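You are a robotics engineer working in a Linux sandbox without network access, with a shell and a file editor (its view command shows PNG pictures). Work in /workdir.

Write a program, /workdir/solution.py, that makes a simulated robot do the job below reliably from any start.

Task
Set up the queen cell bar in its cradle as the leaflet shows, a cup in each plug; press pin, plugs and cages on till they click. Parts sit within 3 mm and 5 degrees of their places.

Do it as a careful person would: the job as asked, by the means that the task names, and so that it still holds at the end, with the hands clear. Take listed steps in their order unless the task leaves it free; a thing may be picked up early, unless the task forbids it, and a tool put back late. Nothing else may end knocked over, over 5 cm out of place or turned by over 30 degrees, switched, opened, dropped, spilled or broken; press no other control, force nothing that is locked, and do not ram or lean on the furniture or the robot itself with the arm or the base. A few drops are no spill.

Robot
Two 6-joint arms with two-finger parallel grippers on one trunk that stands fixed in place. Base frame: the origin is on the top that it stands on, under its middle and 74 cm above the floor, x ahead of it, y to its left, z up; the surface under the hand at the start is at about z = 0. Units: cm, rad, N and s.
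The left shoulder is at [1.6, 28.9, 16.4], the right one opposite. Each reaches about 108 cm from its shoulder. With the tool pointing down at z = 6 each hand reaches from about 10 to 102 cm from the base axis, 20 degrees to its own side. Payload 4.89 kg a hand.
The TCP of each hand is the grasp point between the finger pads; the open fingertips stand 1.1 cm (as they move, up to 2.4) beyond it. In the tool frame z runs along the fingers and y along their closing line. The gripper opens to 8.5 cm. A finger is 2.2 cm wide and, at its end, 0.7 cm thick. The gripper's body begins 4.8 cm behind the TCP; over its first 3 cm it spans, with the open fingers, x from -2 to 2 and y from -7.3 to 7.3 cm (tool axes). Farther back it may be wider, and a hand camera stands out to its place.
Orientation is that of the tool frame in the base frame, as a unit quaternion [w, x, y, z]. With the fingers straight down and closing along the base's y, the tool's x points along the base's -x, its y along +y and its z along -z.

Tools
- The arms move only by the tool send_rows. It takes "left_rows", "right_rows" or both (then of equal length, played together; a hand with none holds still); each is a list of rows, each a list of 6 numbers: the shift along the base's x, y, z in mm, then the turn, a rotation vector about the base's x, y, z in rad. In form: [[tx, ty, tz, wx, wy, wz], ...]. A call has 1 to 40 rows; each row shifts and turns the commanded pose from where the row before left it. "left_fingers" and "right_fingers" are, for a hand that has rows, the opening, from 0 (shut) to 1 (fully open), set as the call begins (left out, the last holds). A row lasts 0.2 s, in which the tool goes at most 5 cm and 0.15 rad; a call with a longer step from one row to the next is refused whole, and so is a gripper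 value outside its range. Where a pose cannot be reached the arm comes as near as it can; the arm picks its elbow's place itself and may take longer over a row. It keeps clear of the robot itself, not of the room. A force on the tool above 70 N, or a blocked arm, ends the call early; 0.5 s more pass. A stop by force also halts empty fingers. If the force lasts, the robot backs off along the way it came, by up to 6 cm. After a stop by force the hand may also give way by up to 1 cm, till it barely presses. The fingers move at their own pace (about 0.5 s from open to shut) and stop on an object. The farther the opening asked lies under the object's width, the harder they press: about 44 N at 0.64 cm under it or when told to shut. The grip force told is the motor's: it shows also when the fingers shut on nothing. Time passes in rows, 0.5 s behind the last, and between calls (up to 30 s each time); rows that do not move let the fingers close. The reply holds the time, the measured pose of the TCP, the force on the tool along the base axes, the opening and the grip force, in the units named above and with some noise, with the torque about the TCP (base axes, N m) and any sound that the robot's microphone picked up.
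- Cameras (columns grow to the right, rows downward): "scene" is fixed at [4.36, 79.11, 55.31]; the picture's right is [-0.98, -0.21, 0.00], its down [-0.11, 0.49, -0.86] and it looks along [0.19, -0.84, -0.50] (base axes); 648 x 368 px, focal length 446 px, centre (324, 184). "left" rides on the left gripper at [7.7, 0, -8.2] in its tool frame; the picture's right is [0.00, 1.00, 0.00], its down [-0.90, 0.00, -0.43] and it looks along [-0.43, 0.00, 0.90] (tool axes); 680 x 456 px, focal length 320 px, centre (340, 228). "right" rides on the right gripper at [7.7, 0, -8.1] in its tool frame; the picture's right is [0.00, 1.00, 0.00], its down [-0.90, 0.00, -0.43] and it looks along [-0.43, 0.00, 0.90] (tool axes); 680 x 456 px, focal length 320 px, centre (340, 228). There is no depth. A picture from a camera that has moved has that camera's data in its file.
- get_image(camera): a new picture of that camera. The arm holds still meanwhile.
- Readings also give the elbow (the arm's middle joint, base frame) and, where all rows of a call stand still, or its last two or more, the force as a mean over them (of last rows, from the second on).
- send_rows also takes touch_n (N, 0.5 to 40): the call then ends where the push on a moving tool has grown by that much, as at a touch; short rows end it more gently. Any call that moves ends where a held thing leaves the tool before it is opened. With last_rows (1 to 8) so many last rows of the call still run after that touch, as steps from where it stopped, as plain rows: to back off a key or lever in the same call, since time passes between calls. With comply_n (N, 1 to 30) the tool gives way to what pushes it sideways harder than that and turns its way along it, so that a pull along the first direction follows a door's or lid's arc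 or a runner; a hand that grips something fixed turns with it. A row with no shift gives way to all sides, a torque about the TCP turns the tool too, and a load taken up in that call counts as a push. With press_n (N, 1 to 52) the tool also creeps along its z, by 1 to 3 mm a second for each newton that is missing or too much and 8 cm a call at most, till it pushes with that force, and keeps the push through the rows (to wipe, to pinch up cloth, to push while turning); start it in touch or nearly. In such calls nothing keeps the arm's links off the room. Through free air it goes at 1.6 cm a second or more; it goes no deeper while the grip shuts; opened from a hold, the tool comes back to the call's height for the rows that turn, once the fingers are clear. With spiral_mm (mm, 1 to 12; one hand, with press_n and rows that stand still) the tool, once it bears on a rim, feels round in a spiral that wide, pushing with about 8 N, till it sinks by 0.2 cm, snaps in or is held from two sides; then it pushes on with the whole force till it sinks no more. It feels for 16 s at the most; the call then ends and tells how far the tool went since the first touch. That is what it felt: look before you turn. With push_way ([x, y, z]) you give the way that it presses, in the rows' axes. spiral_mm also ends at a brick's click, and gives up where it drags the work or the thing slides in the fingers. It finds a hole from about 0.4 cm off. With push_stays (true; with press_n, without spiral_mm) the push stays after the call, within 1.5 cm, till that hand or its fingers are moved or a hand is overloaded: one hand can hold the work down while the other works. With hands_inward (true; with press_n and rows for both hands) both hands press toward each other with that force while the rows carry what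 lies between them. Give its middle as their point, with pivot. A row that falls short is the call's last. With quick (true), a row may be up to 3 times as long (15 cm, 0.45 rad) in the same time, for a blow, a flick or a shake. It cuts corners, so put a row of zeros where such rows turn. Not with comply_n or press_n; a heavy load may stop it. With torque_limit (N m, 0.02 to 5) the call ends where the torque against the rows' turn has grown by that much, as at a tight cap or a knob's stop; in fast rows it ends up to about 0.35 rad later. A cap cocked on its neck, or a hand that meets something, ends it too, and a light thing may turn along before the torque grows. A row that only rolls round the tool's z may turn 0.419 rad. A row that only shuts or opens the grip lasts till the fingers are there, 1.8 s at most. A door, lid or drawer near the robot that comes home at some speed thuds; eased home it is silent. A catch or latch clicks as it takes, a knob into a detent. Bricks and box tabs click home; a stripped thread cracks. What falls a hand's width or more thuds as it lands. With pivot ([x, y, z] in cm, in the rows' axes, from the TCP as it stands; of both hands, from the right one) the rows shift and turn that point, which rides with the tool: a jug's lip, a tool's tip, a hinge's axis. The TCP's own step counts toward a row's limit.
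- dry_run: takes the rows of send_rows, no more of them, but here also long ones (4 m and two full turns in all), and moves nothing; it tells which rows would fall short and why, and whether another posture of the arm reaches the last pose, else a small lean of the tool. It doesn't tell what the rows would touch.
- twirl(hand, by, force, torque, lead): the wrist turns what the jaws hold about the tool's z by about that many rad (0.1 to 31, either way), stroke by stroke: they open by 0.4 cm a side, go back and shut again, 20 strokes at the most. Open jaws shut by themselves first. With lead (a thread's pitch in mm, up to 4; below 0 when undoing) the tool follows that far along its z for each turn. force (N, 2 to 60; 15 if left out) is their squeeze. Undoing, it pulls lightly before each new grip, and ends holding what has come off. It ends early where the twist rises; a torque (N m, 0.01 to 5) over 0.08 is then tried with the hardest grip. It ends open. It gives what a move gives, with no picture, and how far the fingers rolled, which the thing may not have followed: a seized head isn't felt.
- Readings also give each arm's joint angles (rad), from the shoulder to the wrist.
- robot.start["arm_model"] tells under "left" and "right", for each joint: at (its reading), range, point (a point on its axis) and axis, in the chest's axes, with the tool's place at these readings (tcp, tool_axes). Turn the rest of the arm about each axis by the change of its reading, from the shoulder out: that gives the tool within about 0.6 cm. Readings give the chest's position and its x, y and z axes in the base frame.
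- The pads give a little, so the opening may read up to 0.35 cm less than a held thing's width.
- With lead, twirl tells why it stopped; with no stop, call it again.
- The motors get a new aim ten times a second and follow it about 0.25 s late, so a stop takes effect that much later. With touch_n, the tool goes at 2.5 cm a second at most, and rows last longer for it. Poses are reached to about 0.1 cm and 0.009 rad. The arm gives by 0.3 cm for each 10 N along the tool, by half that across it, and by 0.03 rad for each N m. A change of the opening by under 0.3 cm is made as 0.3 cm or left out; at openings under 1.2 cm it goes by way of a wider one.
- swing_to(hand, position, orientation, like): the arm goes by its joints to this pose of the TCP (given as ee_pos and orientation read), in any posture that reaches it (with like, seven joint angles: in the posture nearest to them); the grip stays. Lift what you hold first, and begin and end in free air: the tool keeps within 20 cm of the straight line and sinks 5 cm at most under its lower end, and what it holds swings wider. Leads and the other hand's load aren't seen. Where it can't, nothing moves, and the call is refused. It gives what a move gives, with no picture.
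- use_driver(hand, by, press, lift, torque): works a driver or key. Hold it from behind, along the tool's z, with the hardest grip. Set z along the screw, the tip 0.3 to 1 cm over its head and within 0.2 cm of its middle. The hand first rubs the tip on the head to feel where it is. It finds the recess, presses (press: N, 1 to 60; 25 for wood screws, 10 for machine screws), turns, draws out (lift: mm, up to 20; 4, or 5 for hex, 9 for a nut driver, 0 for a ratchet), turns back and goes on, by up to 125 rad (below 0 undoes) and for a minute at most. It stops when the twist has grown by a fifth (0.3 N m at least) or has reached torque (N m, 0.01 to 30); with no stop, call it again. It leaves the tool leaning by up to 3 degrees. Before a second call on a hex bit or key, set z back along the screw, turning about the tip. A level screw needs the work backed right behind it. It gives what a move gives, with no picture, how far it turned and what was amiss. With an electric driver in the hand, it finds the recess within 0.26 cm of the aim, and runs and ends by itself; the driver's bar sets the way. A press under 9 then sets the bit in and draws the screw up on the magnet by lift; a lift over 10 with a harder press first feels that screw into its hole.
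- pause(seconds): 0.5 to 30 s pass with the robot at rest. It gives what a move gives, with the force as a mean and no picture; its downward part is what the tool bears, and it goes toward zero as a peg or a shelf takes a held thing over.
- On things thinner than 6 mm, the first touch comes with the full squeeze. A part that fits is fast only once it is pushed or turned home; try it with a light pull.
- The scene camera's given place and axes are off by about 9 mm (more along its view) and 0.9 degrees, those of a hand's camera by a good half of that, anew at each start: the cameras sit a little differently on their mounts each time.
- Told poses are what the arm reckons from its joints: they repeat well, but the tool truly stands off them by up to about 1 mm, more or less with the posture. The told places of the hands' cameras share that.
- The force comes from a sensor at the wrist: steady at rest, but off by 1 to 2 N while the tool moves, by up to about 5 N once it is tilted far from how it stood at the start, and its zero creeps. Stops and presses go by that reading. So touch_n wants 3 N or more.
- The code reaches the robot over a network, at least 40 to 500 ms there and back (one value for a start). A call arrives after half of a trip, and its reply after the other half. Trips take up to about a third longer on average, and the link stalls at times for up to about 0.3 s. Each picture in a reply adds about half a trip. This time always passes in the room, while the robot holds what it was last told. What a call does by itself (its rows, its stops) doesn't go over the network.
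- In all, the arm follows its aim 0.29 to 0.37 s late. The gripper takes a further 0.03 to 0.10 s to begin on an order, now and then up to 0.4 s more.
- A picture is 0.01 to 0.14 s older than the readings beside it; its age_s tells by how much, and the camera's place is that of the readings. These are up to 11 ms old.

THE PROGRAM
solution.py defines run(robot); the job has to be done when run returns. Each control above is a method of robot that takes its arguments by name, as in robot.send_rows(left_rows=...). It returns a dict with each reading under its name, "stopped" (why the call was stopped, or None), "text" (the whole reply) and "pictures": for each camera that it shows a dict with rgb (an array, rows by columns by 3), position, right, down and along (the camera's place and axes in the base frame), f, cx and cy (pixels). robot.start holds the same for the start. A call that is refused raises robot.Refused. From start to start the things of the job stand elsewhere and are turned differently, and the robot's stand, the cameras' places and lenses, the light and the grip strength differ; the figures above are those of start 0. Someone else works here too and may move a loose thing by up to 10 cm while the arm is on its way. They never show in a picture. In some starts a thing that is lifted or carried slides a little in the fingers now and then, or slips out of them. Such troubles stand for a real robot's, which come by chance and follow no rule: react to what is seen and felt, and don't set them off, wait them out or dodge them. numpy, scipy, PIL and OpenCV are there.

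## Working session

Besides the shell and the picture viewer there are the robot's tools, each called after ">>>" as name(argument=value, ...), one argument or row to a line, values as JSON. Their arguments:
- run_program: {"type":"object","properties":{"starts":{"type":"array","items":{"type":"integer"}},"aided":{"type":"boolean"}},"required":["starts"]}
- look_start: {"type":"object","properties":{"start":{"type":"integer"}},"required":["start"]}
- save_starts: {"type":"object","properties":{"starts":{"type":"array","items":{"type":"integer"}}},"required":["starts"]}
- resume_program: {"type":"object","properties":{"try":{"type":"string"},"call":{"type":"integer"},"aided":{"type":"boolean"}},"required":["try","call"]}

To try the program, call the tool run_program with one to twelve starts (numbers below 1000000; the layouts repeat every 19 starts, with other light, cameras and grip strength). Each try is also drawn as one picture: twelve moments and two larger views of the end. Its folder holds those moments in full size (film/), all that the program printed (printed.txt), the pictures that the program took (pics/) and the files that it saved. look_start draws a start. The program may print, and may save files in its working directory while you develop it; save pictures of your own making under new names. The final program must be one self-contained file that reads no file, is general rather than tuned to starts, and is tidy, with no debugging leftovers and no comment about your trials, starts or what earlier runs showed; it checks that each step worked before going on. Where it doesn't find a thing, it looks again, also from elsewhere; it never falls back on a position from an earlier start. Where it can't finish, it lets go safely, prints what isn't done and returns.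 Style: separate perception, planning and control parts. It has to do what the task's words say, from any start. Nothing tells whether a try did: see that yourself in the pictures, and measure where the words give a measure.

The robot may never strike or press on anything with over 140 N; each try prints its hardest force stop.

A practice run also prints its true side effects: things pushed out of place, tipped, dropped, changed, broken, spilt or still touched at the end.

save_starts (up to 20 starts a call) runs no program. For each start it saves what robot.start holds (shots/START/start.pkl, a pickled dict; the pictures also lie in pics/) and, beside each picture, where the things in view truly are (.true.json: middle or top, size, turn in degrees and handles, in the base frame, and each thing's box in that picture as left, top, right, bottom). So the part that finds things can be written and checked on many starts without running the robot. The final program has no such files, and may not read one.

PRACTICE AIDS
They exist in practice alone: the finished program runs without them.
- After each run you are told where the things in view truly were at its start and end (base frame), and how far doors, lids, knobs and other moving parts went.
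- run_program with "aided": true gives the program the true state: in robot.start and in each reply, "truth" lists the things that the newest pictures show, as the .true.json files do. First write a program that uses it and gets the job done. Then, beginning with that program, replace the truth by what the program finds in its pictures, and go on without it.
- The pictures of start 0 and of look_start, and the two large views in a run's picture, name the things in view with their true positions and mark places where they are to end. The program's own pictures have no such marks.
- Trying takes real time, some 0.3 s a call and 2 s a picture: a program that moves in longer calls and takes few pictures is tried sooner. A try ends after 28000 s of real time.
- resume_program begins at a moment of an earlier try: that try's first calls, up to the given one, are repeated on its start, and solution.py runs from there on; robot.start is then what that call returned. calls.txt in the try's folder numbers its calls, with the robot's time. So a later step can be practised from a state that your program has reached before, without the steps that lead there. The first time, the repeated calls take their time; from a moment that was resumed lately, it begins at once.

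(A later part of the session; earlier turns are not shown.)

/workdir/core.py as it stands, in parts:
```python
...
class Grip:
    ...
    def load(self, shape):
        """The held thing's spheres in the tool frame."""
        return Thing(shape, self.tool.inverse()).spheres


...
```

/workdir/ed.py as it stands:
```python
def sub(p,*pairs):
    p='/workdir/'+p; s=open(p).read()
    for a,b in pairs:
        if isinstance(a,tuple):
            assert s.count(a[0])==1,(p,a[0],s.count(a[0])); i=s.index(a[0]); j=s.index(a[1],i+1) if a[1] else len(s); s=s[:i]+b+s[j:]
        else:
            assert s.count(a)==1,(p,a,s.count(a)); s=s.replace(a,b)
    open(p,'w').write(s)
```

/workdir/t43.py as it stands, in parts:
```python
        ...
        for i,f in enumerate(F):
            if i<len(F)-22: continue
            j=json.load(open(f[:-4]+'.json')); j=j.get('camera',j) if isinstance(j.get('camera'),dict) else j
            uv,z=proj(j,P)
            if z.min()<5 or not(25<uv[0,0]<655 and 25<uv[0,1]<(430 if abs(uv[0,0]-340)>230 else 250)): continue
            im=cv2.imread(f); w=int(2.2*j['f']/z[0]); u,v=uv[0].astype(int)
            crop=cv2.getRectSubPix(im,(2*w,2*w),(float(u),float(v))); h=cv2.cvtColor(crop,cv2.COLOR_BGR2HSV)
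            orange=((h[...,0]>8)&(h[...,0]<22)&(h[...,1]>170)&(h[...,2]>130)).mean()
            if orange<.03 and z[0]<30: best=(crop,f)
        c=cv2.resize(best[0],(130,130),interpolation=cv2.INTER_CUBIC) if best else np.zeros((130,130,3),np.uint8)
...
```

View /workdir/v/m.jpg

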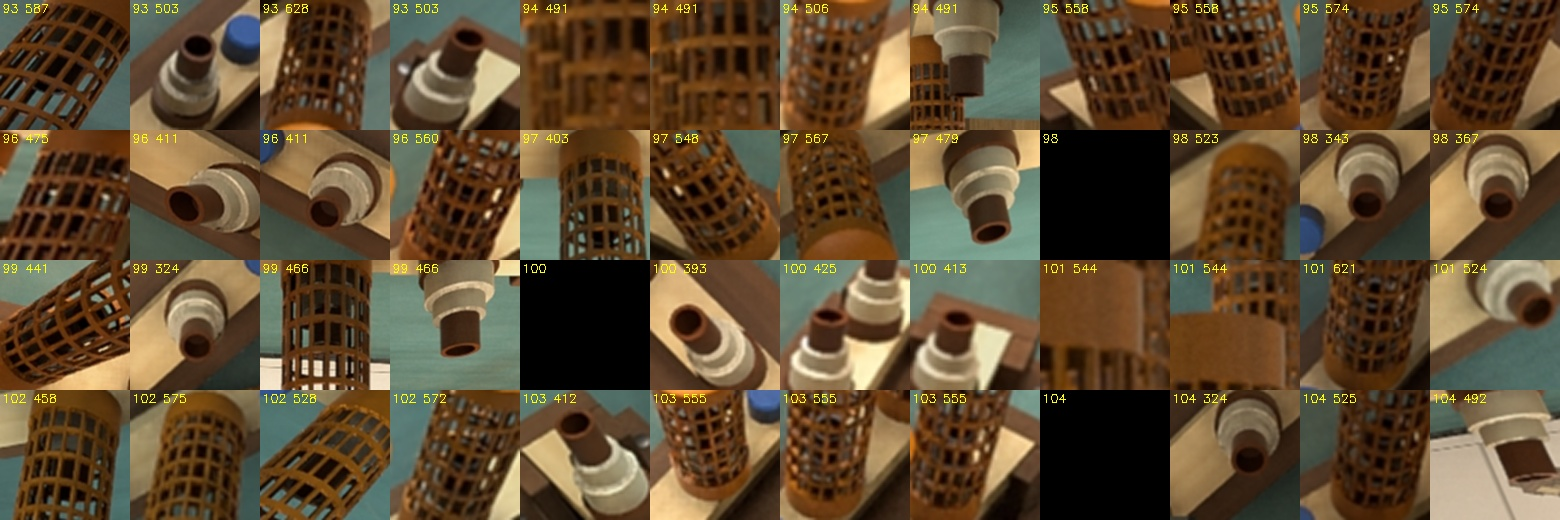

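```bash
cd /workdir && python - <<'EOF'
from ed import sub
sub('t43.py',("orange=((h[...,0]>8)&(h[...,0]<22)&(h[...,1]>170)&(h[...,2]>130)).mean()","orange=((h[...,0]>8)&(h[...,0]<22)&(h[...,1]>185)&(h[...,2]>70)).mean(); pale=((h[...,1]<90)&(h[...,2]>130)).mean()"),
("if orange<.03 and z[0]<30:","if orange<.02 and pale>.04 and z[0]<30:"),
("len(F)-22","len(F)-32"),
("(430 if abs(uv[0,0]-340)>230 else 250)","(430 if abs(uv[0,0]-340)>230 else 300 if abs(uv[0,0]-340)<25 else 250)"))
EOF
python t43.py 037 93,37.5,-20 94,37.5,-10 95,37.5,0 96,37.5,-20 97,37.5,-5 98,32.5,-5 99,37.5,-10 100,32.5,-5 101,37.5,0 102,37.5,-10 103,32.5,0 104,37.5,0
```

```text
(no output)
```

View /workdir/v/m.jpg

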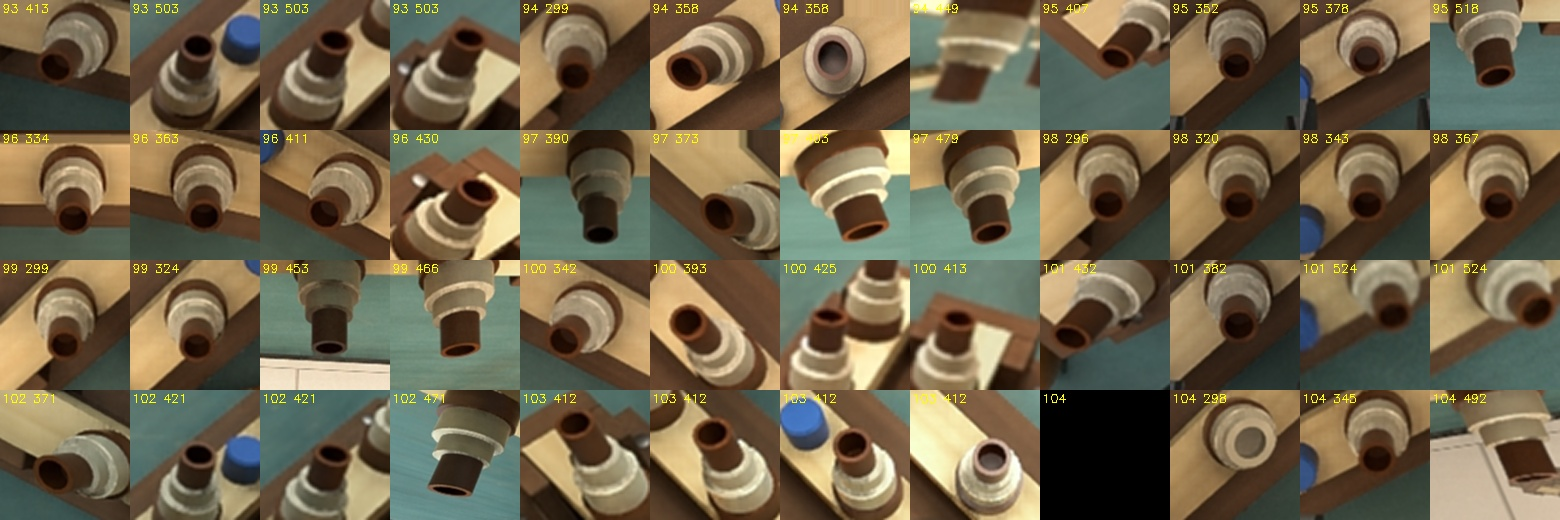

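```bash
cd /workdir && python - <<'EOF'
import cv2,numpy as np,glob,os
def show(s,ids):
    out=[]
    for i in ids:
        f=glob.glob(f'runs/037_start{s}/pics/{i:03d}_*.png')[0]; im=cv2.resize(cv2.imread(f),None,fx=.6,fy=.6,interpolation=cv2.INTER_AREA); cv2.putText(im,f'{s} {i}',(3,14),0,.5,(0,255,255),1); out.append(im)
    return np.hstack(out)
print(sorted(os.path.basename(f)[:-4] for f in glob.glob('runs/037_start95/pics/*.png'))[20:])
cv2.imwrite('v/m.jpg',np.vstack([show(93,[237,250,263,266]),show(93,[276,286,299,311])]))
EOF
```

```text
['075_left', '078_left', '083_left', '099_left', '114_left', '118_left', '121_left', '126_left', '140_left', '168_left', '182_left', '191_left', '206_left', '221_left', '235_left', '248_left', '260_left', '271_left', '284_left', '296_left', '304_left', '308_left', '317_left', '329_left', '332_left', '342_left', '352_left', '355_left', '369_left', '378_left', '382_left', '395_left', '407_left', '414_right', '430_right', '443_right', '455_right', '468_right', '477_right', '490_right', '505_right', '518_right', '533_left', '547_left', '558_left', '571_left', '574_left', '577_left']
```

View /workdir/v/m.jpg

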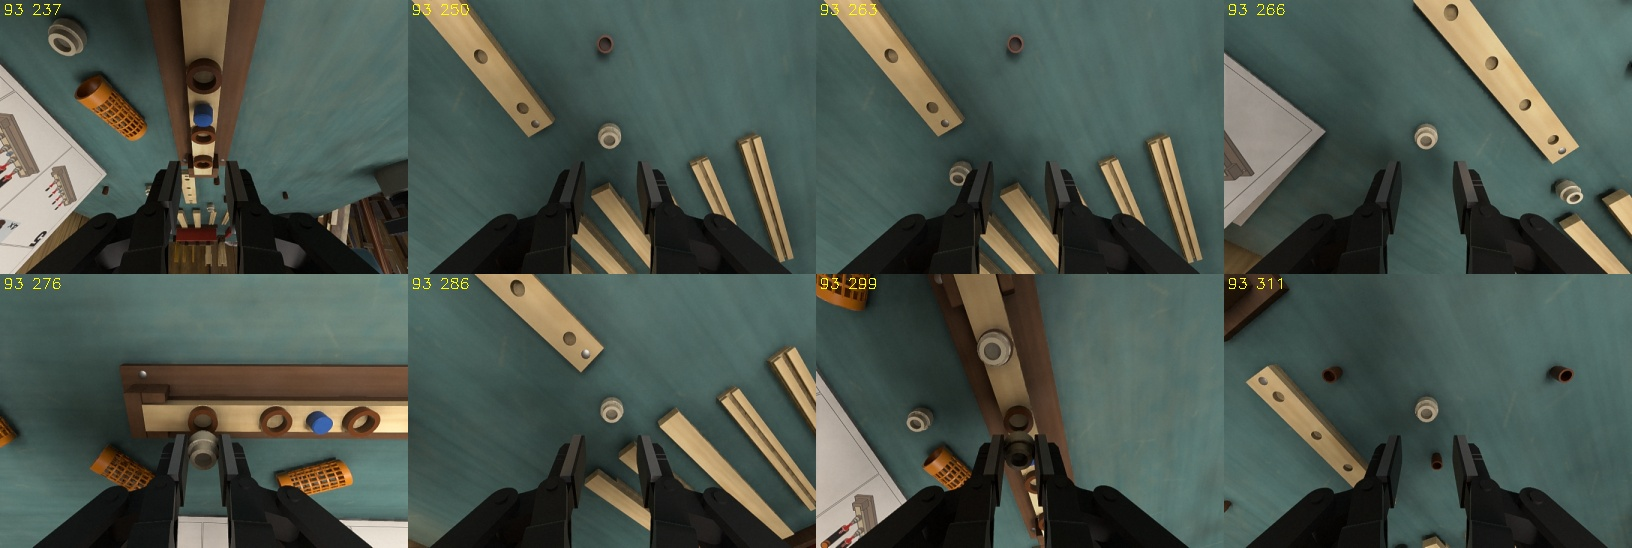

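>>> run_program(
  starts=[105,106,107,108,109,110,111,731204,88417,254930,612775,940021],
)

```text
start 105: the program ran to its end; ended at 837 s after 503 calls; force stops 0; side effects: none; picture: runs/038_start105/film.png
truly, at the start (base frame, cm): cell bar middle [11.0, -20.7, 0.9], turned 132.0 degrees; cell cup middle [40.1, 9.4, 0.9], turned 72.0 degrees; cell cup middle [43.1, 4.5, 0.9], turned 1.0 degrees; queen cage middle [42.2, -16.4, 1.5], turned 139.0 degrees; cup plug middle [43.7, 26.9, 1.1], turned -74.0 degrees; queen cage middle [31.2, -24.8, 1.5], turned -104.0 degrees; queen cage middle [39.9, -2.1, 1.5], turned 43.0 degrees; leaflet middle [60.2, -10.9, 13.3], turned -93.0 degrees; top bar middle [44.9, 55.5, 0.9], turned -90.0 degrees
truly, at the end (base frame, cm): cell bar middle [32.5, -5.0, 3.5], turned 90.0 degrees; cell cup middle [32.6, -14.4, 6.2], turned 41.0 degrees; cell cup middle [32.5, -8.5, 6.2], turned -176.0 degrees; cell cup middle [32.5, 4.5, 6.2], turned -141.0 degrees; cell cup middle [32.5, -1.5, 6.2], turned 16.0 degrees; cup plug middle [32.5, -8.5, 4.8], turned -111.0 degrees; queen cage middle [32.5, -1.5, 7.2], turned 60.0 degrees; cup plug middle [32.5, -14.5, 4.8], turned -135.0 degrees; queen cage middle [32.5, -14.5, 7.2], turned 31.0 degrees; cup plug middle [32.5, 4.5, 4.8], turned -89.0 degrees; queen cage middle [32.5, 4.5, 7.2], turned -6.0 degrees; cup plug middle [32.5, -1.5, 4.8], turned 61.0 degrees; queen cage middle [32.5, -8.5, 7.2], turned 46.0 degrees; year pin middle [32.5, -5.0, 3.8], turned 171.0 degrees
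The cell bar is set up.

start 106: the program ran to its end; ended at 910 s after 582 calls; force stops 0; side effects: none; picture: runs/038_start106/film.png
truly, at the start (base frame, cm): cell bar middle [51.9, 5.7, 0.9], turned 92.0 degrees; cell cup middle [21.0, 40.4, 0.9], turned 146.0 degrees; cell cup middle [52.5, 24.3, 0.9], turned 20.0 degrees; cell cup middle [44.9, 31.9, 0.9], turned -9.0 degrees; cell cup middle [34.7, 42.2, 0.9], turned 141.0 degrees; cup plug middle [20.8, 29.0, 1.1], turned 68.0 degrees; queen cage middle [41.1, -23.1, 1.5], turned 11.0 degrees; cup plug middle [9.7, 25.5, 1.1], turned 142.0 degrees; queen cage middle [52.9, -34.9, 1.5], turned 20.0 degrees; cup plug middle [44.0, -5.4, 1.1], turned -31.0 degrees; queen cage middle [29.5, -4.2, 1.5], turned -112.0 degrees; cup plug middle [32.6, 13.5, 1.1], turned -96.0 degrees; queen cage middle [49.1, -26.5, 1.5], turned -106.0 degrees; year pin middle [42.6, -36.4, 0.8], turned -19.0 degrees; leaflet middle [66.8, 0.2, 13.3], turned -93.0 degrees
truly, at the end (base frame, cm): cell bar middle [37.5, 0.0, 3.5], turned 90.0 degrees; cell cup middle [37.5, 9.5, 6.2], turned -143.0 degrees; cell cup middle [37.6, -9.5, 6.2], turned 5.0 degrees; cell cup middle [37.6, -3.5, 6.2], turned -9.0 degrees; cell cup middle [37.5, 3.5, 6.2], turned -128.0 degrees; cup plug middle [37.5, 9.5, 4.8], turned 143.0 degrees; queen cage middle [37.5, 9.5, 7.2], turned 31.0 degrees; cup plug middle [37.5, -3.5, 4.8], turned 142.0 degrees; queen cage middle [37.5, -3.5, 7.2], turned 16.0 degrees; cup plug middle [37.5, -9.5, 4.8], turned -31.0 degrees; queen cage middle [37.5, 3.5, 7.2], turned 48.0 degrees; cup plug middle [37.5, 3.5, 4.8], turned -7.0 degrees; queen cage middle [37.5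, -9.5, 7.2], turned 30.0 degrees; year pin middle [37.5, 0.0, 3.8], turned 172.0 degrees
While seating a pin: the fingers shut to 0.00 cm on what should be 1.58 cm wide.
While seating a cage: lifting it was cut short.
The cell bar is set up.

start 107: the program ran to its end; ended at 1086 s after 620 calls; force stops 0; side effects: none; picture: runs/038_start107/film.png
truly, at the start (base frame, cm): cell bar middle [44.1, -27.1, 0.9], turned -97.0 degrees; cell cup middle [8.7, -15.7, 0.9], turned 38.0 degrees; cell cup middle [21.0, -19.8, 0.9], turned -84.0 degrees; cell cup middle [22.7, -5.8, 0.9], turned -159.0 degrees; cell cup middle [16.0, -30.7, 0.9], turned -1.0 degrees; cup plug middle [35.5, 7.2, 1.1], turned 119.0 degrees; queen cage middle [12.4, -74.4, 1.5], turned 97.0 degrees; cup plug middle [17.6, -25.5, 1.1], turned 89.0 degrees; queen cage middle [14.7, -62.3, 1.5], turned 94.0 degrees; cup plug middle [25.8, -29.7, 1.1], turned -38.0 degrees; queen cage middle [17.0, -51.1, 1.5], turned -118.0 degrees; cup plug middle [47.7, 1.7, 1.1], turned 59.0 degrees; queen cage middle [43.9, -60.8, 1.5], turned -5.0 degrees; year pin middle [42.5, -50.1, 0.8], turned 49.0 degrees; top bar middle [44.9, 25.5, 0.9], turned -90.0 degrees; top bar middle [39.6, 25.5, 0.9], turned -90.0 degrees
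truly, at the end (base frame, cm): cell bar middle [32.5, -35.0, 3.5], turned -90.0 degrees; queen cage middle [32.5, -38.5, 7.2], turned 56.0 degrees; queen cage middle [32.5, -31.5, 7.2], turned 58.0 degrees; cup plug middle [32.5, -44.5, 4.8], turned -83.0 degrees; queen cage middle [32.5, -25.5, 7.2], turned 41.0 degrees; cup plug middle [32.5, -38.5, 4.8], turned -45.0 degrees; queen cage middle [32.5, -44.5, 7.2], turned 60.0 degrees; year pin middle [32.5, -35.0, 3.8], turned -89.0 degrees
While seating a plug: the fingers shut to 1.25 cm on what should be 2.10 cm wide.
The cell bar is set up.

start 108: the program ran to its end; ended at 926 s after 588 calls; force stops 0; side effects: none; picture: runs/038_start108/film.png
truly, at the start (base frame, cm): cell bar middle [12.6, -24.2, 0.9], turned -148.0 degrees; cup plug middle [24.5, 19.7, 1.1], turned 65.0 degrees; queen cage middle [42.6, -49.2, 1.5], turned -167.0 degrees; cup plug middle [62.9, 18.4, 1.1], turned 103.0 degrees; queen cage middle [35.6, -35.2, 1.5], turned 161.0 degrees; cup plug middle [46.8, 19.5, 1.1], turned 45.0 degrees; queen cage middle [39.6, -41.0, 1.5], turned -177.0 degrees; cup plug middle [18.4, 0.5, 1.1], turned 151.0 degrees; queen cage middle [53.6, -54.0, 1.5], turned -3.0 degrees; year pin middle [44.7, -21.7, 0.8], turned -85.0 degrees; leaflet middle [58.6, -15.8, 13.3], turned -88.0 degrees
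truly, at the end (base frame, cm): cell bar middle [37.5, -10.0, 3.5], turned -90.0 degrees; cell cup middle [37.6, -0.5, 6.2], turned 85.0 degrees; cup plug middle [37.5, -6.5, 4.8], turned 26.0 degrees; queen cage middle [37.5, -13.5, 7.2], turned 76.0 degrees; cup plug middle [37.5, -0.5, 4.8], turned 159.0 degrees; queen cage middle [37.5, -6.5, 7.2], turned 72.0 degrees; queen cage middle [37.5, -0.5, 7.2], turned 47.0 degrees; cup plug middle [37.5, -13.5, 4.8], turned 136.0 degrees; queen cage middle [37.5, -19.5, 7.2], turned 59.0 degrees; year pin middle [37.5, -10.0, 3.8], turned 89.0 degrees
While seating a plug: the fingers shut to 1.23 cm on what should be 2.10 cm wide.
While seating a plug: lifting it was cut short.
The cell bar is set up.

start 109: the program ran to its end; ended at 1026 s after 612 calls; force stops 0; side effects: none; picture: runs/038_start109/film.png
truly, at the start (base frame, cm): cell bar middle [18.7, -0.7, 0.9], turned -119.0 degrees; cell cup middle [43.0, 8.6, 0.9], turned -72.0 degrees; cell cup middle [18.1, 22.1, 0.9], turned -82.0 degrees; cell cup middle [42.0, 14.9, 0.9], turned 114.0 degrees; cell cup middle [40.1, -12.6, 0.9], turned 21.0 degrees; cup plug middle [45.4, 39.0, 1.1], turned 158.0 degrees; queen cage middle [41.5, -21.7, 1.5], turned 102.0 degrees; cup plug middle [32.6, 21.4, 1.1], turned -91.0 degrees; queen cage middle [27.0, -47.5, 1.5], turned -106.0 degrees; cup plug middle [27.1, 24.6, 1.1], turned -15.0 degrees; queen cage middle [46.2, -10.2, 1.5], turned -134.0 degrees; queen cage middle [42.5, -34.7, 1.5], turned -177.0 degrees; year pin middle [24.9, -22.6, 0.8], turned 170.0 degrees; leaflet middle [62.5, -9.4, 13.3], turned -91.0 degrees
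truly, at the end (base frame, cm): cell bar middle [32.5, -5.0, 3.5], turned -90.0 degrees; cell cup middle [32.5, -14.6, 6.2], turned -102.0 degrees; cell cup middle [32.6, 4.4, 6.2], turned -65.0 degrees; cell cup middle [32.6, -8.5, 6.2], turned 83.0 degrees; cell cup middle [32.6, -1.6, 6.2], turned -9.0 degrees; cup plug middle [32.5, -14.5, 4.8], turned 82.0 degrees; queen cage middle [32.5, 4.5, 7.2], turned 31.0 degrees; cup plug middle [32.5, -1.5, 4.8], turned -136.0 degrees; queen cage middle [32.5, -8.5, 7.2], turned 31.0 degrees; cup plug middle [32.5, -8.5, 4.8], turned -76.0 degrees; queen cage middle [32.5, -14.5, 7.2], turned 46.0 degrees; cup plug middle [32.5, 4.5, 4.8], turned -115.0 degrees; queen cage middle [32.5, -1.5, 7.2], turned 77.0 degrees; year pin middle [32.5, -5.0, 3.8], turned -171.0 degrees
While seating a bar: lifting it was cut short.
While seating a pin: the fingers shut to 0.00 cm on what should be 1.58 cm wide.
While seating a pin: it lies otherwise than planned for.
While seating a cup: the left arm fell short (stopped in row 3 (left hand): the held thing left the tool; the commanded pose is now the measured one).
The cell bar is set up.

start 110: the program ran to its end; ended at 754 s after 513 calls; force stops 0; side effects: none; picture: runs/038_start110/film.png
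truly, at the start (base frame, cm): cell bar middle [16.9, 13.2, 0.9], turned -101.0 degrees; cell cup middle [47.0, 8.6, 0.9], turned -22.0 degrees; cell cup middle [48.8, 4.4, 0.9], turned 61.0 degrees; cup plug middle [25.1, 35.7, 1.1], turned -170.0 degrees; queen cage middle [47.9, -28.6, 1.5], turned 103.0 degrees; cup plug middle [30.3, 12.8, 1.1], turned 76.0 degrees; queen cage middle [26.5, -18.9, 1.5], turned -16.0 degrees; cup plug middle [16.6, 32.0, 1.1], turned 61.0 degrees; queen cage middle [26.4, 2.3, 1.5], turned 47.0 degrees; cup plug middle [33.6, 22.2, 1.1], turned 171.0 degrees; queen cage middle [46.0, -7.6, 1.5], turned -85.0 degrees; year pin middle [27.4, -30.6, 0.8], turned 9.0 degrees; leaflet middle [65.1, -11.6, 13.3], turned -85.0 degrees
truly, at the end (base frame, cm): cell bar middle [37.5, 0.0, 3.5], turned -90.0 degrees; cell cup middle [37.5, 9.5, 6.2], turned -63.0 degrees; cell cup middle [37.5, 3.5, 6.2], turned -22.0 degrees; cell cup middle [37.5, -3.5, 6.2], turned 61.0 degrees; cell cup middle [37.5, -9.5, 6.2], turned -44.0 degrees; cup plug middle [37.5, 3.5, 4.8], turned -79.0 degrees; queen cage middle [37.5, -3.5, 7.2], turned 47.0 degrees; cup plug middle [37.5, -3.5, 4.8], turned 145.0 degrees; queen cage middle [37.5, 3.5, 7.2], turned 46.0 degrees; cup plug middle [37.5, 9.5, 4.8], turned 121.0 degrees; queen cage middle [37.5, 9.5, 7.2], turned 30.0 degrees; cup plug middle [37.5, -9.5, 4.8], turned 110.0 degrees; queen cage middle [37.5, -9.5, 7.2], turned 39.0 degrees; year pin middle [37.5, 0.0, 3.8], turned -125.0 degrees
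The cell bar is set up.

start 111: the program ran to its end; ended at 818 s after 521 calls; force stops 0; side effects: none; picture: runs/038_start111/film.png
truly, at the start (base frame, cm): cell bar middle [16.9, 5.5, 0.9], turned -114.0 degrees; cell cup middle [47.7, 4.6, 0.9], turned -45.0 degrees; cell cup middle [51.1, 30.1, 0.9], turned 148.0 degrees; cup plug middle [38.4, 9.0, 1.1], turned -104.0 degrees; queen cage middle [45.8, -32.1, 1.5], turned -79.0 degrees; cup plug middle [35.1, 22.2, 1.1], turned 77.0 degrees; queen cage middle [22.7, -33.6, 1.5], turned -15.0 degrees; cup plug middle [42.9, 4.3, 1.1], turned 161.0 degrees; queen cage middle [49.7, -47.3, 1.5], turned 64.0 degrees; cup plug middle [24.9, -21.2, 1.1], turned 54.0 degrees; queen cage middle [46.5, -13.8, 1.5], turned 94.0 degrees; year pin middle [32.2, -26.8, 0.8], turned 92.0 degrees; leaflet middle [64.5, -7.0, 13.3], turned -96.0 degrees
truly, at the end (base frame, cm): cell bar middle [37.5, -10.0, 3.5], turned -90.0 degrees; cell cup middle [37.5, -19.4, 6.2], turned -61.0 degrees; cell cup middle [37.5, -13.5, 6.2], turned 162.0 degrees; cell cup middle [37.6, -6.5, 6.2], turned 102.0 degrees; cell cup middle [37.6, -0.4, 6.2], turned -143.0 degrees; cup plug middle [37.5, -0.5, 4.8], turned -74.0 degrees; queen cage middle [37.5, -0.5, 7.2], turned 44.0 degrees; cup plug middle [37.5, -19.5, 4.8], turned 32.0 degrees; queen cage middle [37.5, -13.5, 7.2], turned 30.0 degrees; cup plug middle [37.5, -6.5, 4.8], turned -63.0 degrees; queen cage middle [37.5, -6.5, 7.2], turned 31.0 degrees; cup plug middle [37.5, -13.5, 4.8], turned 39.0 degrees; queen cage middle [37.5, -19.5, 7.2], turned 44.0 degrees; year pin middle [37.5, -10.0, 3.8], turned 66.0 degrees
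The cell bar is set up.

start 731204: the program ran to its end; ended at 861 s after 511 calls; force stops 0; side effects: none; picture: runs/038_start731204/film.png
truly, at the start (base frame, cm): cell bar middle [21.4, -15.1, 0.9], turned 102.0 degrees; cell cup middle [48.3, 29.8, 0.9], turned 106.0 degrees; cell cup middle [38.8, 14.9, 0.9], turned -10.0 degrees; cell cup middle [47.0, 35.8, 0.9], turned -50.0 degrees; cup plug middle [8.5, -3.2, 1.1], turned 170.0 degrees; queen cage middle [41.1, -16.6, 1.5], turned 77.0 degrees; cup plug middle [47.1, 12.7, 1.1], turned 152.0 degrees; queen cage middle [19.4, -35.0, 1.5], turned -179.0 degrees; cup plug middle [21.6, 6.0, 1.1], turned -68.0 degrees; queen cage middle [44.3, -26.2, 1.5], turned 24.0 degrees; cup plug middle [16.9, 16.2, 1.1], turned 166.0 degrees; queen cage middle [39.5, 0.3, 1.5], turned -68.0 degrees; year pin middle [35.7, -28.0, 0.8], turned 51.0 degrees; leaflet middle [61.8, 1.0, 13.3], turned -93.0 degrees
truly, at the end (base frame, cm): cell bar middle [32.5, 0.0, 3.5], turned 90.0 degrees; cell cup middle [32.5, -9.5, 6.2], turned 92.0 degrees; cell cup middle [32.5, -3.5, 6.2], turned 36.0 degrees; cell cup middle [32.5, 9.5, 6.2], turned -156.0 degrees; cell cup middle [32.5, 3.5, 6.2], turned -65.0 degrees; cup plug middle [32.5, 9.5, 4.8], turned -145.0 degrees; queen cage middle [32.5, -9.5, 7.2], turned 30.0 degrees; cup plug middle [32.5, -9.5, 4.8], turned 166.0 degrees; queen cage middle [32.5, 9.5, 7.2], turned 41.0 degrees; cup plug middle [32.5, -3.5, 4.8], turned -53.0 degrees; queen cage middle [32.5, 3.5, 7.2], turned 59.0 degrees; cup plug middle [32.5, 3.5, 4.8], turned 178.0 degrees; queen cage middle [32.5, -3.5, 7.2], turned 46.0 degrees; year pin middle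 [32.5, 0.0, 3.8], turned -142.0 degrees
The cell bar is set up.

start 88417: the program ran to its end; ended at 756 s after 510 calls; force stops 0; side effects: none; picture: runs/038_start88417/film.png
truly, at the start (base frame, cm): cell bar middle [11.0, -20.7, 0.9], turned 132.0 degrees; cell cup middle [40.1, 9.4, 0.9], turned 72.0 degrees; cell cup middle [43.1, 4.5, 0.9], turned 1.0 degrees; queen cage middle [42.2, -16.4, 1.5], turned 139.0 degrees; cup plug middle [43.7, 26.9, 1.1], turned -74.0 degrees; queen cage middle [22.6, -40.1, 1.5], turned 10.0 degrees; queen cage middle [31.2, -24.8, 1.5], turned -104.0 degrees; queen cage middle [39.9, -2.1, 1.5], turned 43.0 degrees; leaflet middle [60.2, -10.9, 13.3], turned -93.0 degrees; top bar middle [44.9, 55.5, 0.9], turned -90.0 degrees; top bar middle [39.6, 55.5, 0.9], turned -90.0 degrees
truly, at the end (base frame, cm): cell bar middle [32.5, -5.0, 3.5], turned 90.0 degrees; cell cup middle [32.5, -14.5, 6.2], turned 57.0 degrees; cell cup middle [32.5, -8.5, 6.2], turned -175.0 degrees; cell cup middle [32.5, 4.5, 6.2], turned -140.0 degrees; cell cup middle [32.6, -1.5, 6.2], turned 1.0 degrees; cup plug middle [32.5, -8.5, 4.8], turned -111.0 degrees; queen cage middle [32.5, -1.5, 7.2], turned 61.0 degrees; cup plug middle [32.5, -14.5, 4.8], turned -134.0 degrees; queen cage middle [32.5, -14.5, 7.2], turned 30.0 degrees; cup plug middle [32.5, 4.5, 4.8], turned -89.0 degrees; queen cage middle [32.5, 4.5, 7.2], turned -5.0 degrees; cup plug middle [32.5, -1.5, 4.8], turned 61.0 degrees; queen cage middle [32.5, -8.5, 7.2], turned 46.0 degrees; year pin middle [32.5, -5.0, 3.8], turned -180.0 degrees
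The cell bar is set up.

start 254930: the program ran to its end; ended at 854 s after 511 calls; force stops 0; side effects: none; picture: runs/038_start254930/film.png
truly, at the start (base frame, cm): cell bar middle [22.2, 19.7, 0.9], turned -100.0 degrees; cell cup middle [54.0, -8.7, 0.9], turned -116.0 degrees; cell cup middle [20.1, -4.9, 0.9], turned 9.0 degrees; cell cup middle [46.1, 4.1, 0.9], turned 126.0 degrees; cell cup middle [48.1, -1.0, 0.9], turned 98.0 degrees; cup plug middle [34.9, 25.4, 1.1], turned 143.0 degrees; queen cage middle [21.0, -11.1, 1.5], turned 29.0 degrees; cup plug middle [30.6, 1.9, 1.1], turned 93.0 degrees; queen cage middle [51.7, -16.3, 1.5], turned 134.0 degrees; cup plug middle [45.3, 32.3, 1.1], turned 29.0 degrees; queen cage middle [44.3, -7.2, 1.5], turned 64.0 degrees; cup plug middle [30.1, -18.9, 1.1], turned 163.0 degrees; queen cage middle [36.9, -41.6, 1.5], turned 167.0 degrees; year pin middle [50.8, -38.1, 0.8], turned 92.0 degrees; leaflet middle [68.1, -12.6, 13.3], turned -89.0 degrees; top bar middle [49.9, 50.5, 0.9], turned -90.0 degrees
truly, at the end (base frame, cm): cell bar middle [37.5, -10.0, 3.5], turned -90.0 degrees; cell cup middle [37.5, -0.5, 6.2], turned -56.0 degrees; cell cup middle [37.5, -13.5, 6.2], turned 126.0 degrees; cell cup middle [37.5, -6.5, 6.2], turned 113.0 degrees; queen cage middle [37.5, -6.5, 7.2], turned 159.0 degrees; cup plug middle [37.5, -0.5, 4.8], turned 138.0 degrees; queen cage middle [37.5, -19.5, 7.2], turned -44.0 degrees; queen cage middle [37.5, -13.5, 7.2], turned 162.0 degrees; cup plug middle [37.5, -13.5, 4.8], turned -138.0 degrees; queen cage middle [37.5, -0.5, 7.2], turned 57.0 degrees; year pin middle [37.5, -10.0, 3.8], turned -89.0 degrees
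The cell bar is set up.

start 612775: the program ran to its end; ended at 852 s after 555 calls; force stops 0; side effects: none; picture: runs/038_start612775/film.png
truly, at the start (base frame, cm): cell bar middle [20.1, 0.2, 0.9], turned -98.0 degrees; cell cup middle [49.0, -3.6, 0.9], turned -100.0 degrees; cup plug middle [49.1, 24.9, 1.1], turned -51.0 degrees; queen cage middle [28.6, -11.0, 1.5], turned -110.0 degrees; cup plug middle [44.6, 26.0, 1.1], turned 12.0 degrees; queen cage middle [38.5, -23.5, 1.5], turned 51.0 degrees; cup plug middle [37.4, 22.5, 1.1], turned 95.0 degrees; queen cage middle [25.9, -43.5, 1.5], turned 161.0 degrees; cup plug middle [47.1, 12.3, 1.1], turned -55.0 degrees; queen cage middle [49.6, -20.2, 1.5], turned -94.0 degrees; year pin middle [42.6, -14.9, 0.8], turned -18.0 degrees; leaflet middle [64.7, 6.6, 13.3], turned -95.0 degrees; top bar middle [49.9, 60.5, 0.9], turned -90.0 degrees; top bar middle [44.6, 60.5, 0.9], turned -90.0 degrees; top bar middle [39.3, 60.5, 0.9], turned -90.0 degrees
truly, at the end (base frame, cm): cell bar middle [37.5, 0.0, 3.5], turned -90.0 degrees; cell cup middle [37.5, -9.5, 6.2], turned -114.0 degrees; cell cup middle [37.6, -3.5, 6.2], turned 77.0 degrees; cell cup middle [37.5, 3.5, 6.2], turned 172.0 degrees; cell cup middle [37.5, 9.5, 6.2], turned 139.0 degrees; cup plug middle [37.5, -3.5, 4.8], turned -113.0 degrees; queen cage middle [37.5, 3.5, 7.2], turned -18.0 degrees; cup plug middle [37.5, -9.5, 4.8], turned -48.0 degrees; queen cage middle [37.5, -3.5, 7.2], turned 60.0 degrees; cup plug middle [37.5, 9.5, 4.8], turned 66.0 degrees; queen cage middle [37.5, 9.5, 7.2], turned -110.0 degrees; cup plug middle [37.5, 3.5, 4.8], turned -115.0 degrees; queen cage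 middle [37.5, -9.5, 7.2], turned 46.0 degrees; year pin middle [37.5, 0.0, 3.8], turned 119.0 degrees
While seating a plug: the fingers shut to 1.33 cm on what should be 2.10 cm wide.
While seating a cage: the right arm fell short (stopped in row 4 (right hand): the held thing left the tool; the commanded pose is now the measured one).
While seating a cage: the right arm fell short (stopped in row 32 (right hand): the held thing left the tool; the commanded pose is now the measured one).
The cell bar is set up.

start 940021: the program ran to its end; ended at 802 s after 535 calls; force stops 0; side effects: none; picture: runs/038_start940021/film.png
truly, at the start (base frame, cm): cell bar middle [16.9, 13.2, 0.9], turned -101.0 degrees; cell cup middle [47.0, 8.6, 0.9], turned -22.0 degrees; cell cup middle [48.8, 4.4, 0.9], turned 61.0 degrees; cup plug middle [25.1, 35.7, 1.1], turned -170.0 degrees; queen cage middle [47.9, -28.6, 1.5], turned 103.0 degrees; cup plug middle [30.3, 12.8, 1.1], turned 76.0 degrees; queen cage middle [26.5, -18.9, 1.5], turned -16.0 degrees; cup plug middle [16.6, 32.0, 1.1], turned 61.0 degrees; queen cage middle [26.4, 2.3, 1.5], turned 47.0 degrees; cup plug middle [33.6, 22.2, 1.1], turned 171.0 degrees; queen cage middle [46.0, -7.6, 1.5], turned -85.0 degrees; year pin middle [27.4, -30.6, 0.8], turned 9.0 degrees; leaflet middle [65.1, -11.6, 13.3], turned -85.0 degrees
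truly, at the end (base frame, cm): cell bar middle [37.5, 0.0, 3.5], turned -90.0 degrees; cell cup middle [37.5, 9.5, 6.2], turned -64.0 degrees; cell cup middle [37.5, 3.6, 6.2], turned -23.0 degrees; cell cup middle [37.5, -3.4, 6.2], turned 60.0 degrees; cell cup middle [37.5, -9.4, 6.2], turned -44.0 degrees; cup plug middle [37.5, 3.5, 4.8], turned -79.0 degrees; queen cage middle [37.5, -3.5, 7.2], turned 46.0 degrees; cup plug middle [37.5, -3.5, 4.8], turned 120.0 degrees; queen cage middle [37.5, 3.5, 7.2], turned 46.0 degrees; cup plug middle [37.5, 9.5, 4.8], turned 122.0 degrees; queen cage middle [37.5, 9.5, 7.2], turned 30.0 degrees; cup plug middle [37.5, -9.5, 4.8], turned 109.0 degrees; queen cage middle [37.5, -9.5, 7.2], turned 43.0 degrees; year pin middle [37.5, 0.0, 3.8], turned -96.0 degrees
The cell bar is set up.
```

```bash
cd /workdir && python t43.py 038 107,32.5,-35 108,37.5,-10 254930,37.5,-10 && cp v/m.jpg v/cups.jpg; sed -n 72,100p runs/038_start109/calls.txt | cut -c1-160; cat > t44.py <<'EOF'
# pairs of pictures taken from the same pose one after the other (an empty grasp), and pictures after short lifts
import sys,glob,json,os,cv2,numpy as np
rows=[]
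for d in sys.argv[1:]:
    F=sorted([f for f in glob.glob(f'runs/{d}/pics/*.png') if not os.path.basename(f).startswith('000')],key=lambda f:int(os.path.basename(f).split('_')[0]))
    J=[json.load(open(f[:-4]+'.json')) for f in F]
    for i in range(len(F)-1):
        a,b=J[i],J[i+1]
        if np.linalg.norm(np.subtract(a['position'],b['position']))<1 and np.dot(a['right'],b['right'])>.995 and a['position'][2]<21 and int(os.path.basename(F[i+1])[:3])-int(os.path.basename(F[i])[:3])<18:
            P=[cv2.resize(cv2.imread(f),None,fx=.5,fy=.5,interpolation=cv2.INTER_AREA) for f in F[i:i+2]]
            for p,f in zip(P,F[i:]): cv2.putText(p,d[9:]+' '+os.path.basename(f)[:3],(3,14),0,.5,(0,255,255),1)
            rows.append(np.hstack(P))
while len(rows)%2: rows.append(0*rows[0])
cv2.imwrite('v/m.jpg',np.vstack([np.hstack(rows[i:i+2]) for i in range(0,len(rows),2)]))
EOF
python t44.py 037_start95 038_start106 038_start107 038_start108 038_start109 038_start612775
```

```text
72 112.7 s dry_run
73 114.0 s send_rows
74 116.5 s send_rows
75 117.8 s send_rows
76 119.1 s send_rows
77 120.4 s send_rows
78 122.5 s send_rows
79 123.8 s send_rows
80 125.5 s send_rows
81 126.8 s send_rows
82 127.1 s dry_run
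83 128.8 s send_rows
84 129.1 s dry_run
85 132.0 s send_rows
86 133.9 s send_rows
87 134.2 s get_image
88 136.0 s dry_run
89 138.3 s send_rows
90 138.6 s get_image
91 139.9 s dry_run
92 143.1 s send_rows
93 143.3 s get_image
94 155.0 s send_rows
95 155.2 s dry_run
96 158.7 s send_rows
97 159.0 s get_image
98 160.0 s dry_run
99 161.5 s send_rows
100 163.7 s send_rows
```

View /workdir/v/cups.jpg

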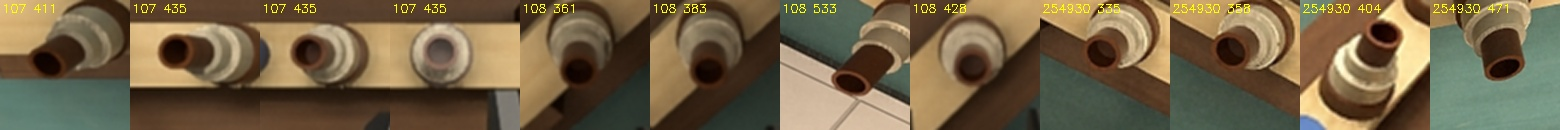

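View /workdir/v/m.jpg

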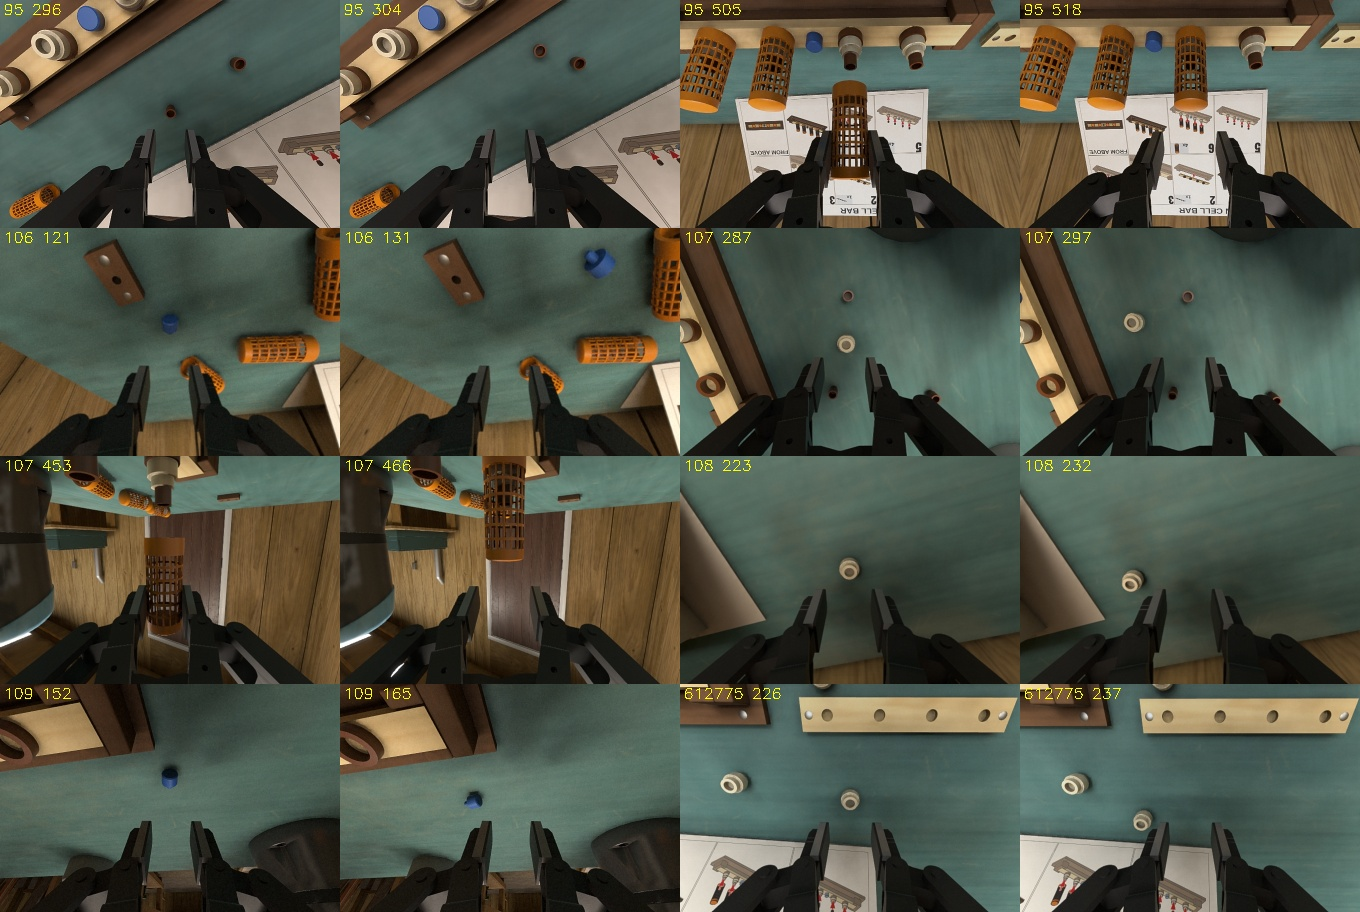

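```bash
cd /workdir && python - <<'EOF'
import cv2,numpy as np,glob,os
def files(s): return sorted([f for f in glob.glob(f'runs/038_start{s}/pics/*.png') if not os.path.basename(f).startswith('000')],key=lambda f:int(os.path.basename(f).split('_')[0]))
def strip(F,s):
    out=[]
    for f in F:
        im=cv2.resize(cv2.imread(f),None,fx=.33,fy=.33,interpolation=cv2.INTER_AREA); cv2.putText(im,f'{s} {os.path.basename(f)[:3]}',(3,14),0,.45,(0,255,255),1); out.append(im)
    return out
A=strip(files(109)[18:25],109); B=[f for f in files(108) if int(os.path.basename(f)[:3])>=232][:14]; C=files(106)[-21:]
ims=A+strip(B,108)+strip(C,106)
cv2.imwrite('v/m.jpg',np.vstack([np.hstack(ims[i:i+7]) for i in range(0,len(ims),7)]))
EOF
cmp solution.py runs/038_start105/solution.py && cmp solution.py runs/037_start93/solution.py && echo same; grep -n "#" solution.py | grep -v "# ====" | cut -c1-150
```

```text
same
19:# Shapes
24:UPRIGHT, LYING, INVERTED = 1, 0, -1  # stances, by the upward share of a thing's axis
25:LOCKED = 1e-4  # the spread of a fit's parameter that is not to change
219:    TIPPING = {LYING: np.radians(46), INVERTED: np.radians(126)}  # rolls from which it falls on toward upright
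295:    detail: float = 0.0  # pixels per cm in the picture that the pose is from
385:# Perception
1165:        self.mirages = []  # finds that a closer look did not bear out
1166:        self.out_of_bounds = np.zeros((0, 3))  # where a fallen thing may stand, till it is found
1314:# Planning
1482:        room, body = np.nan_to_num([room, body], neginf=0.0)  # the hand may stand at the very edge of its range
1684:        self.shunned = []  # tool poses at which something went wrong
1869:# Control
2080:# The job
2089:    # Views of the cradle for a right hand: yaw, tilt, distance, and the point aimed at along the cradle.
2096:        self.arm = self.arms["left"]  # the arm that is out; the other one rests
2098:        self.held = None  # shape and grip of what the hand carries
2099:        self.is_check_due = False  # whether something may have upset what is in the cradle
2103:    # ---- moving about
2141:    # ---- looking
2278:    # ---- handling
2365:        if shape is BAR or not thing.is_on_table:  # it may have tipped over
2427:    # ---- putting things right
2490:    # ---- the steps
```

View /workdir/v/m.jpg

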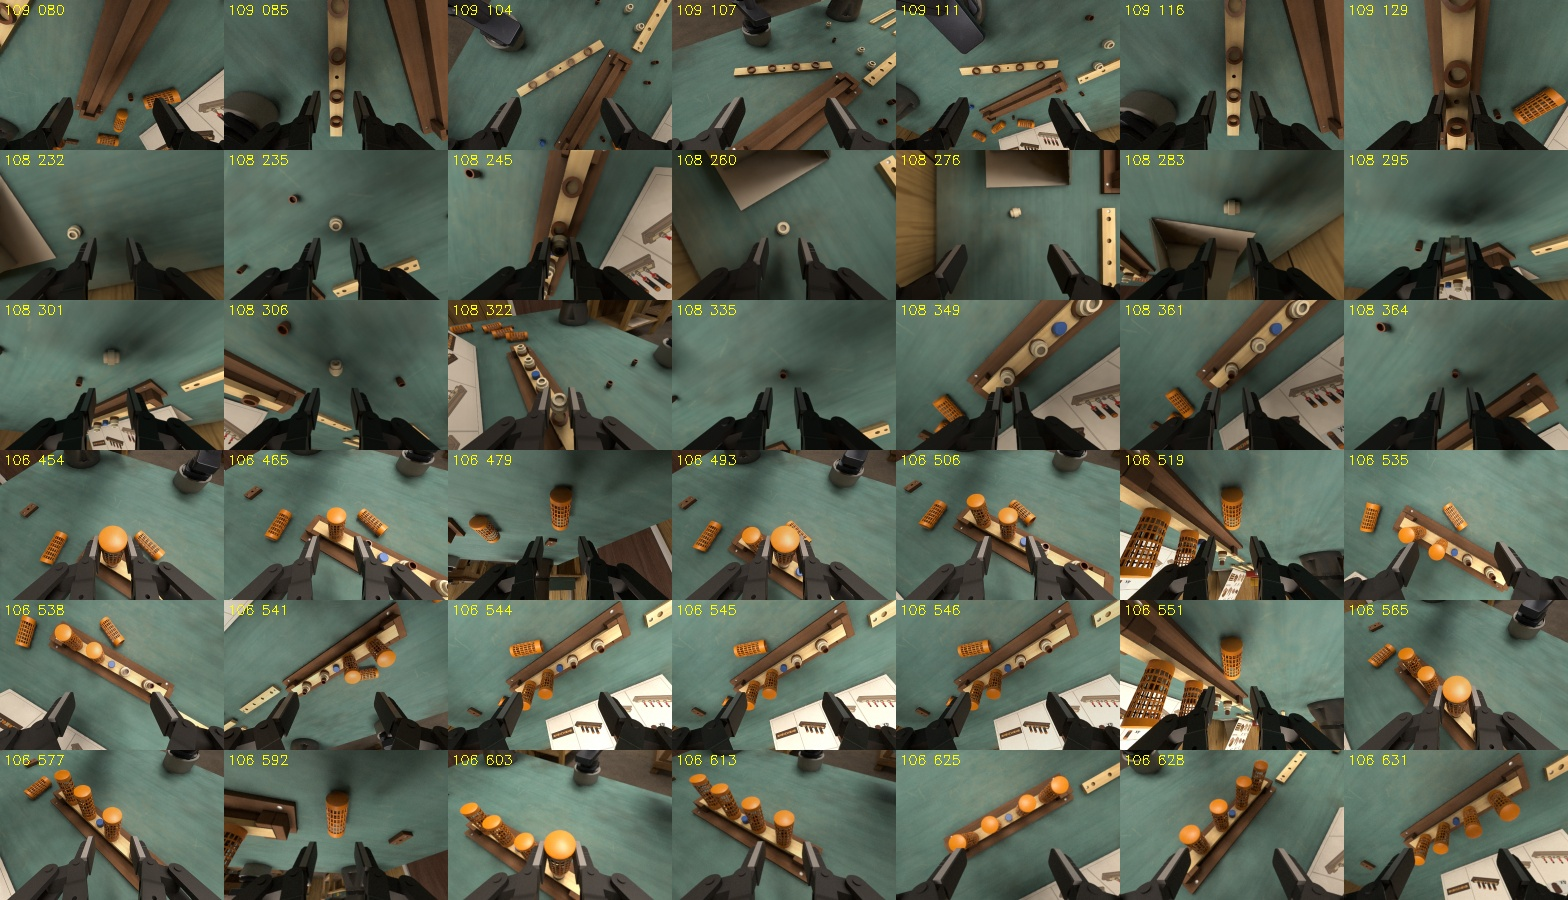

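View /workdir/runs/038_start109/film.png

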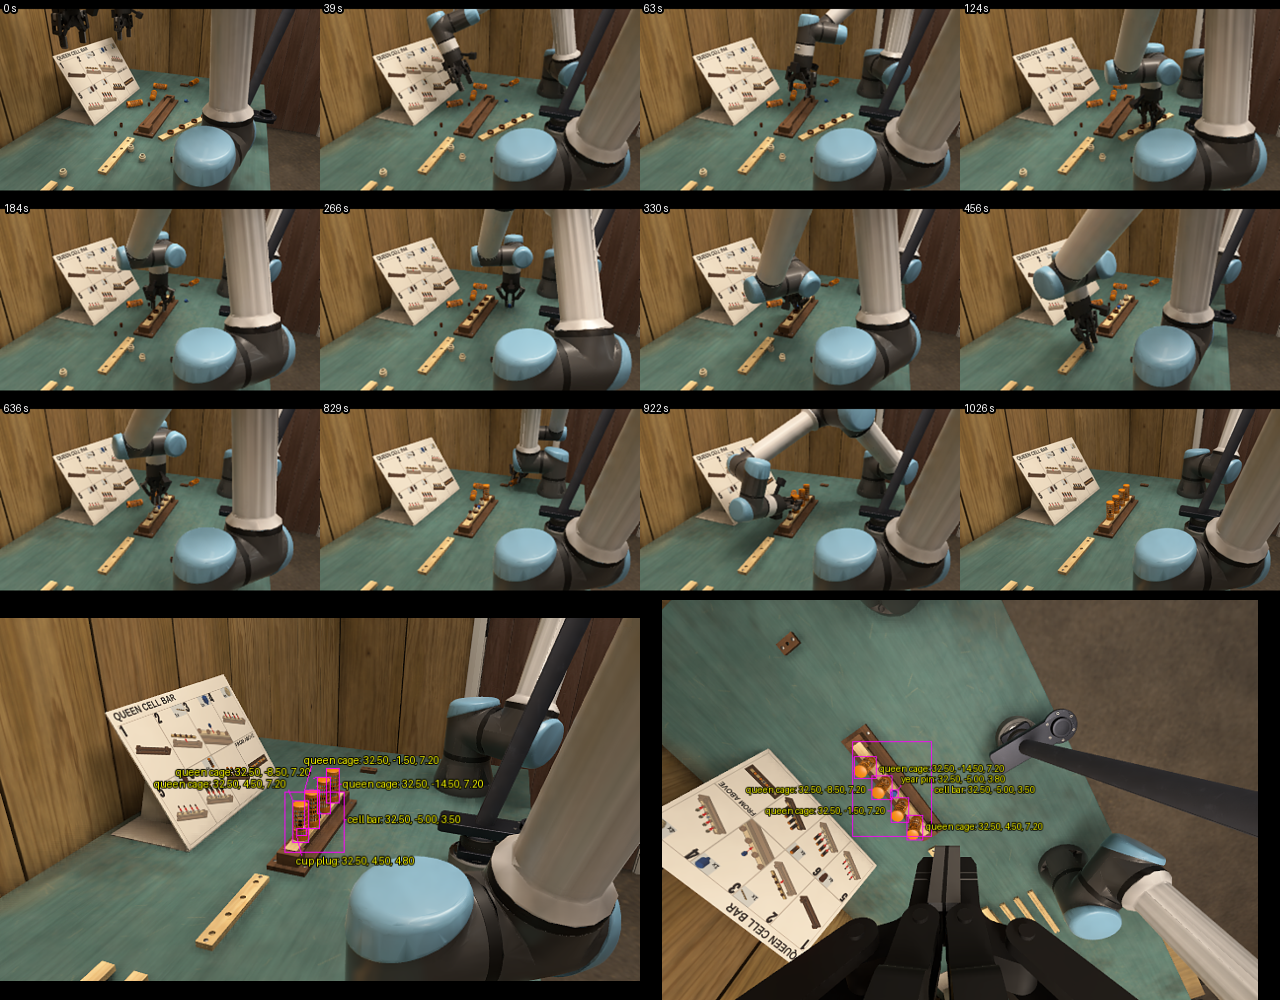

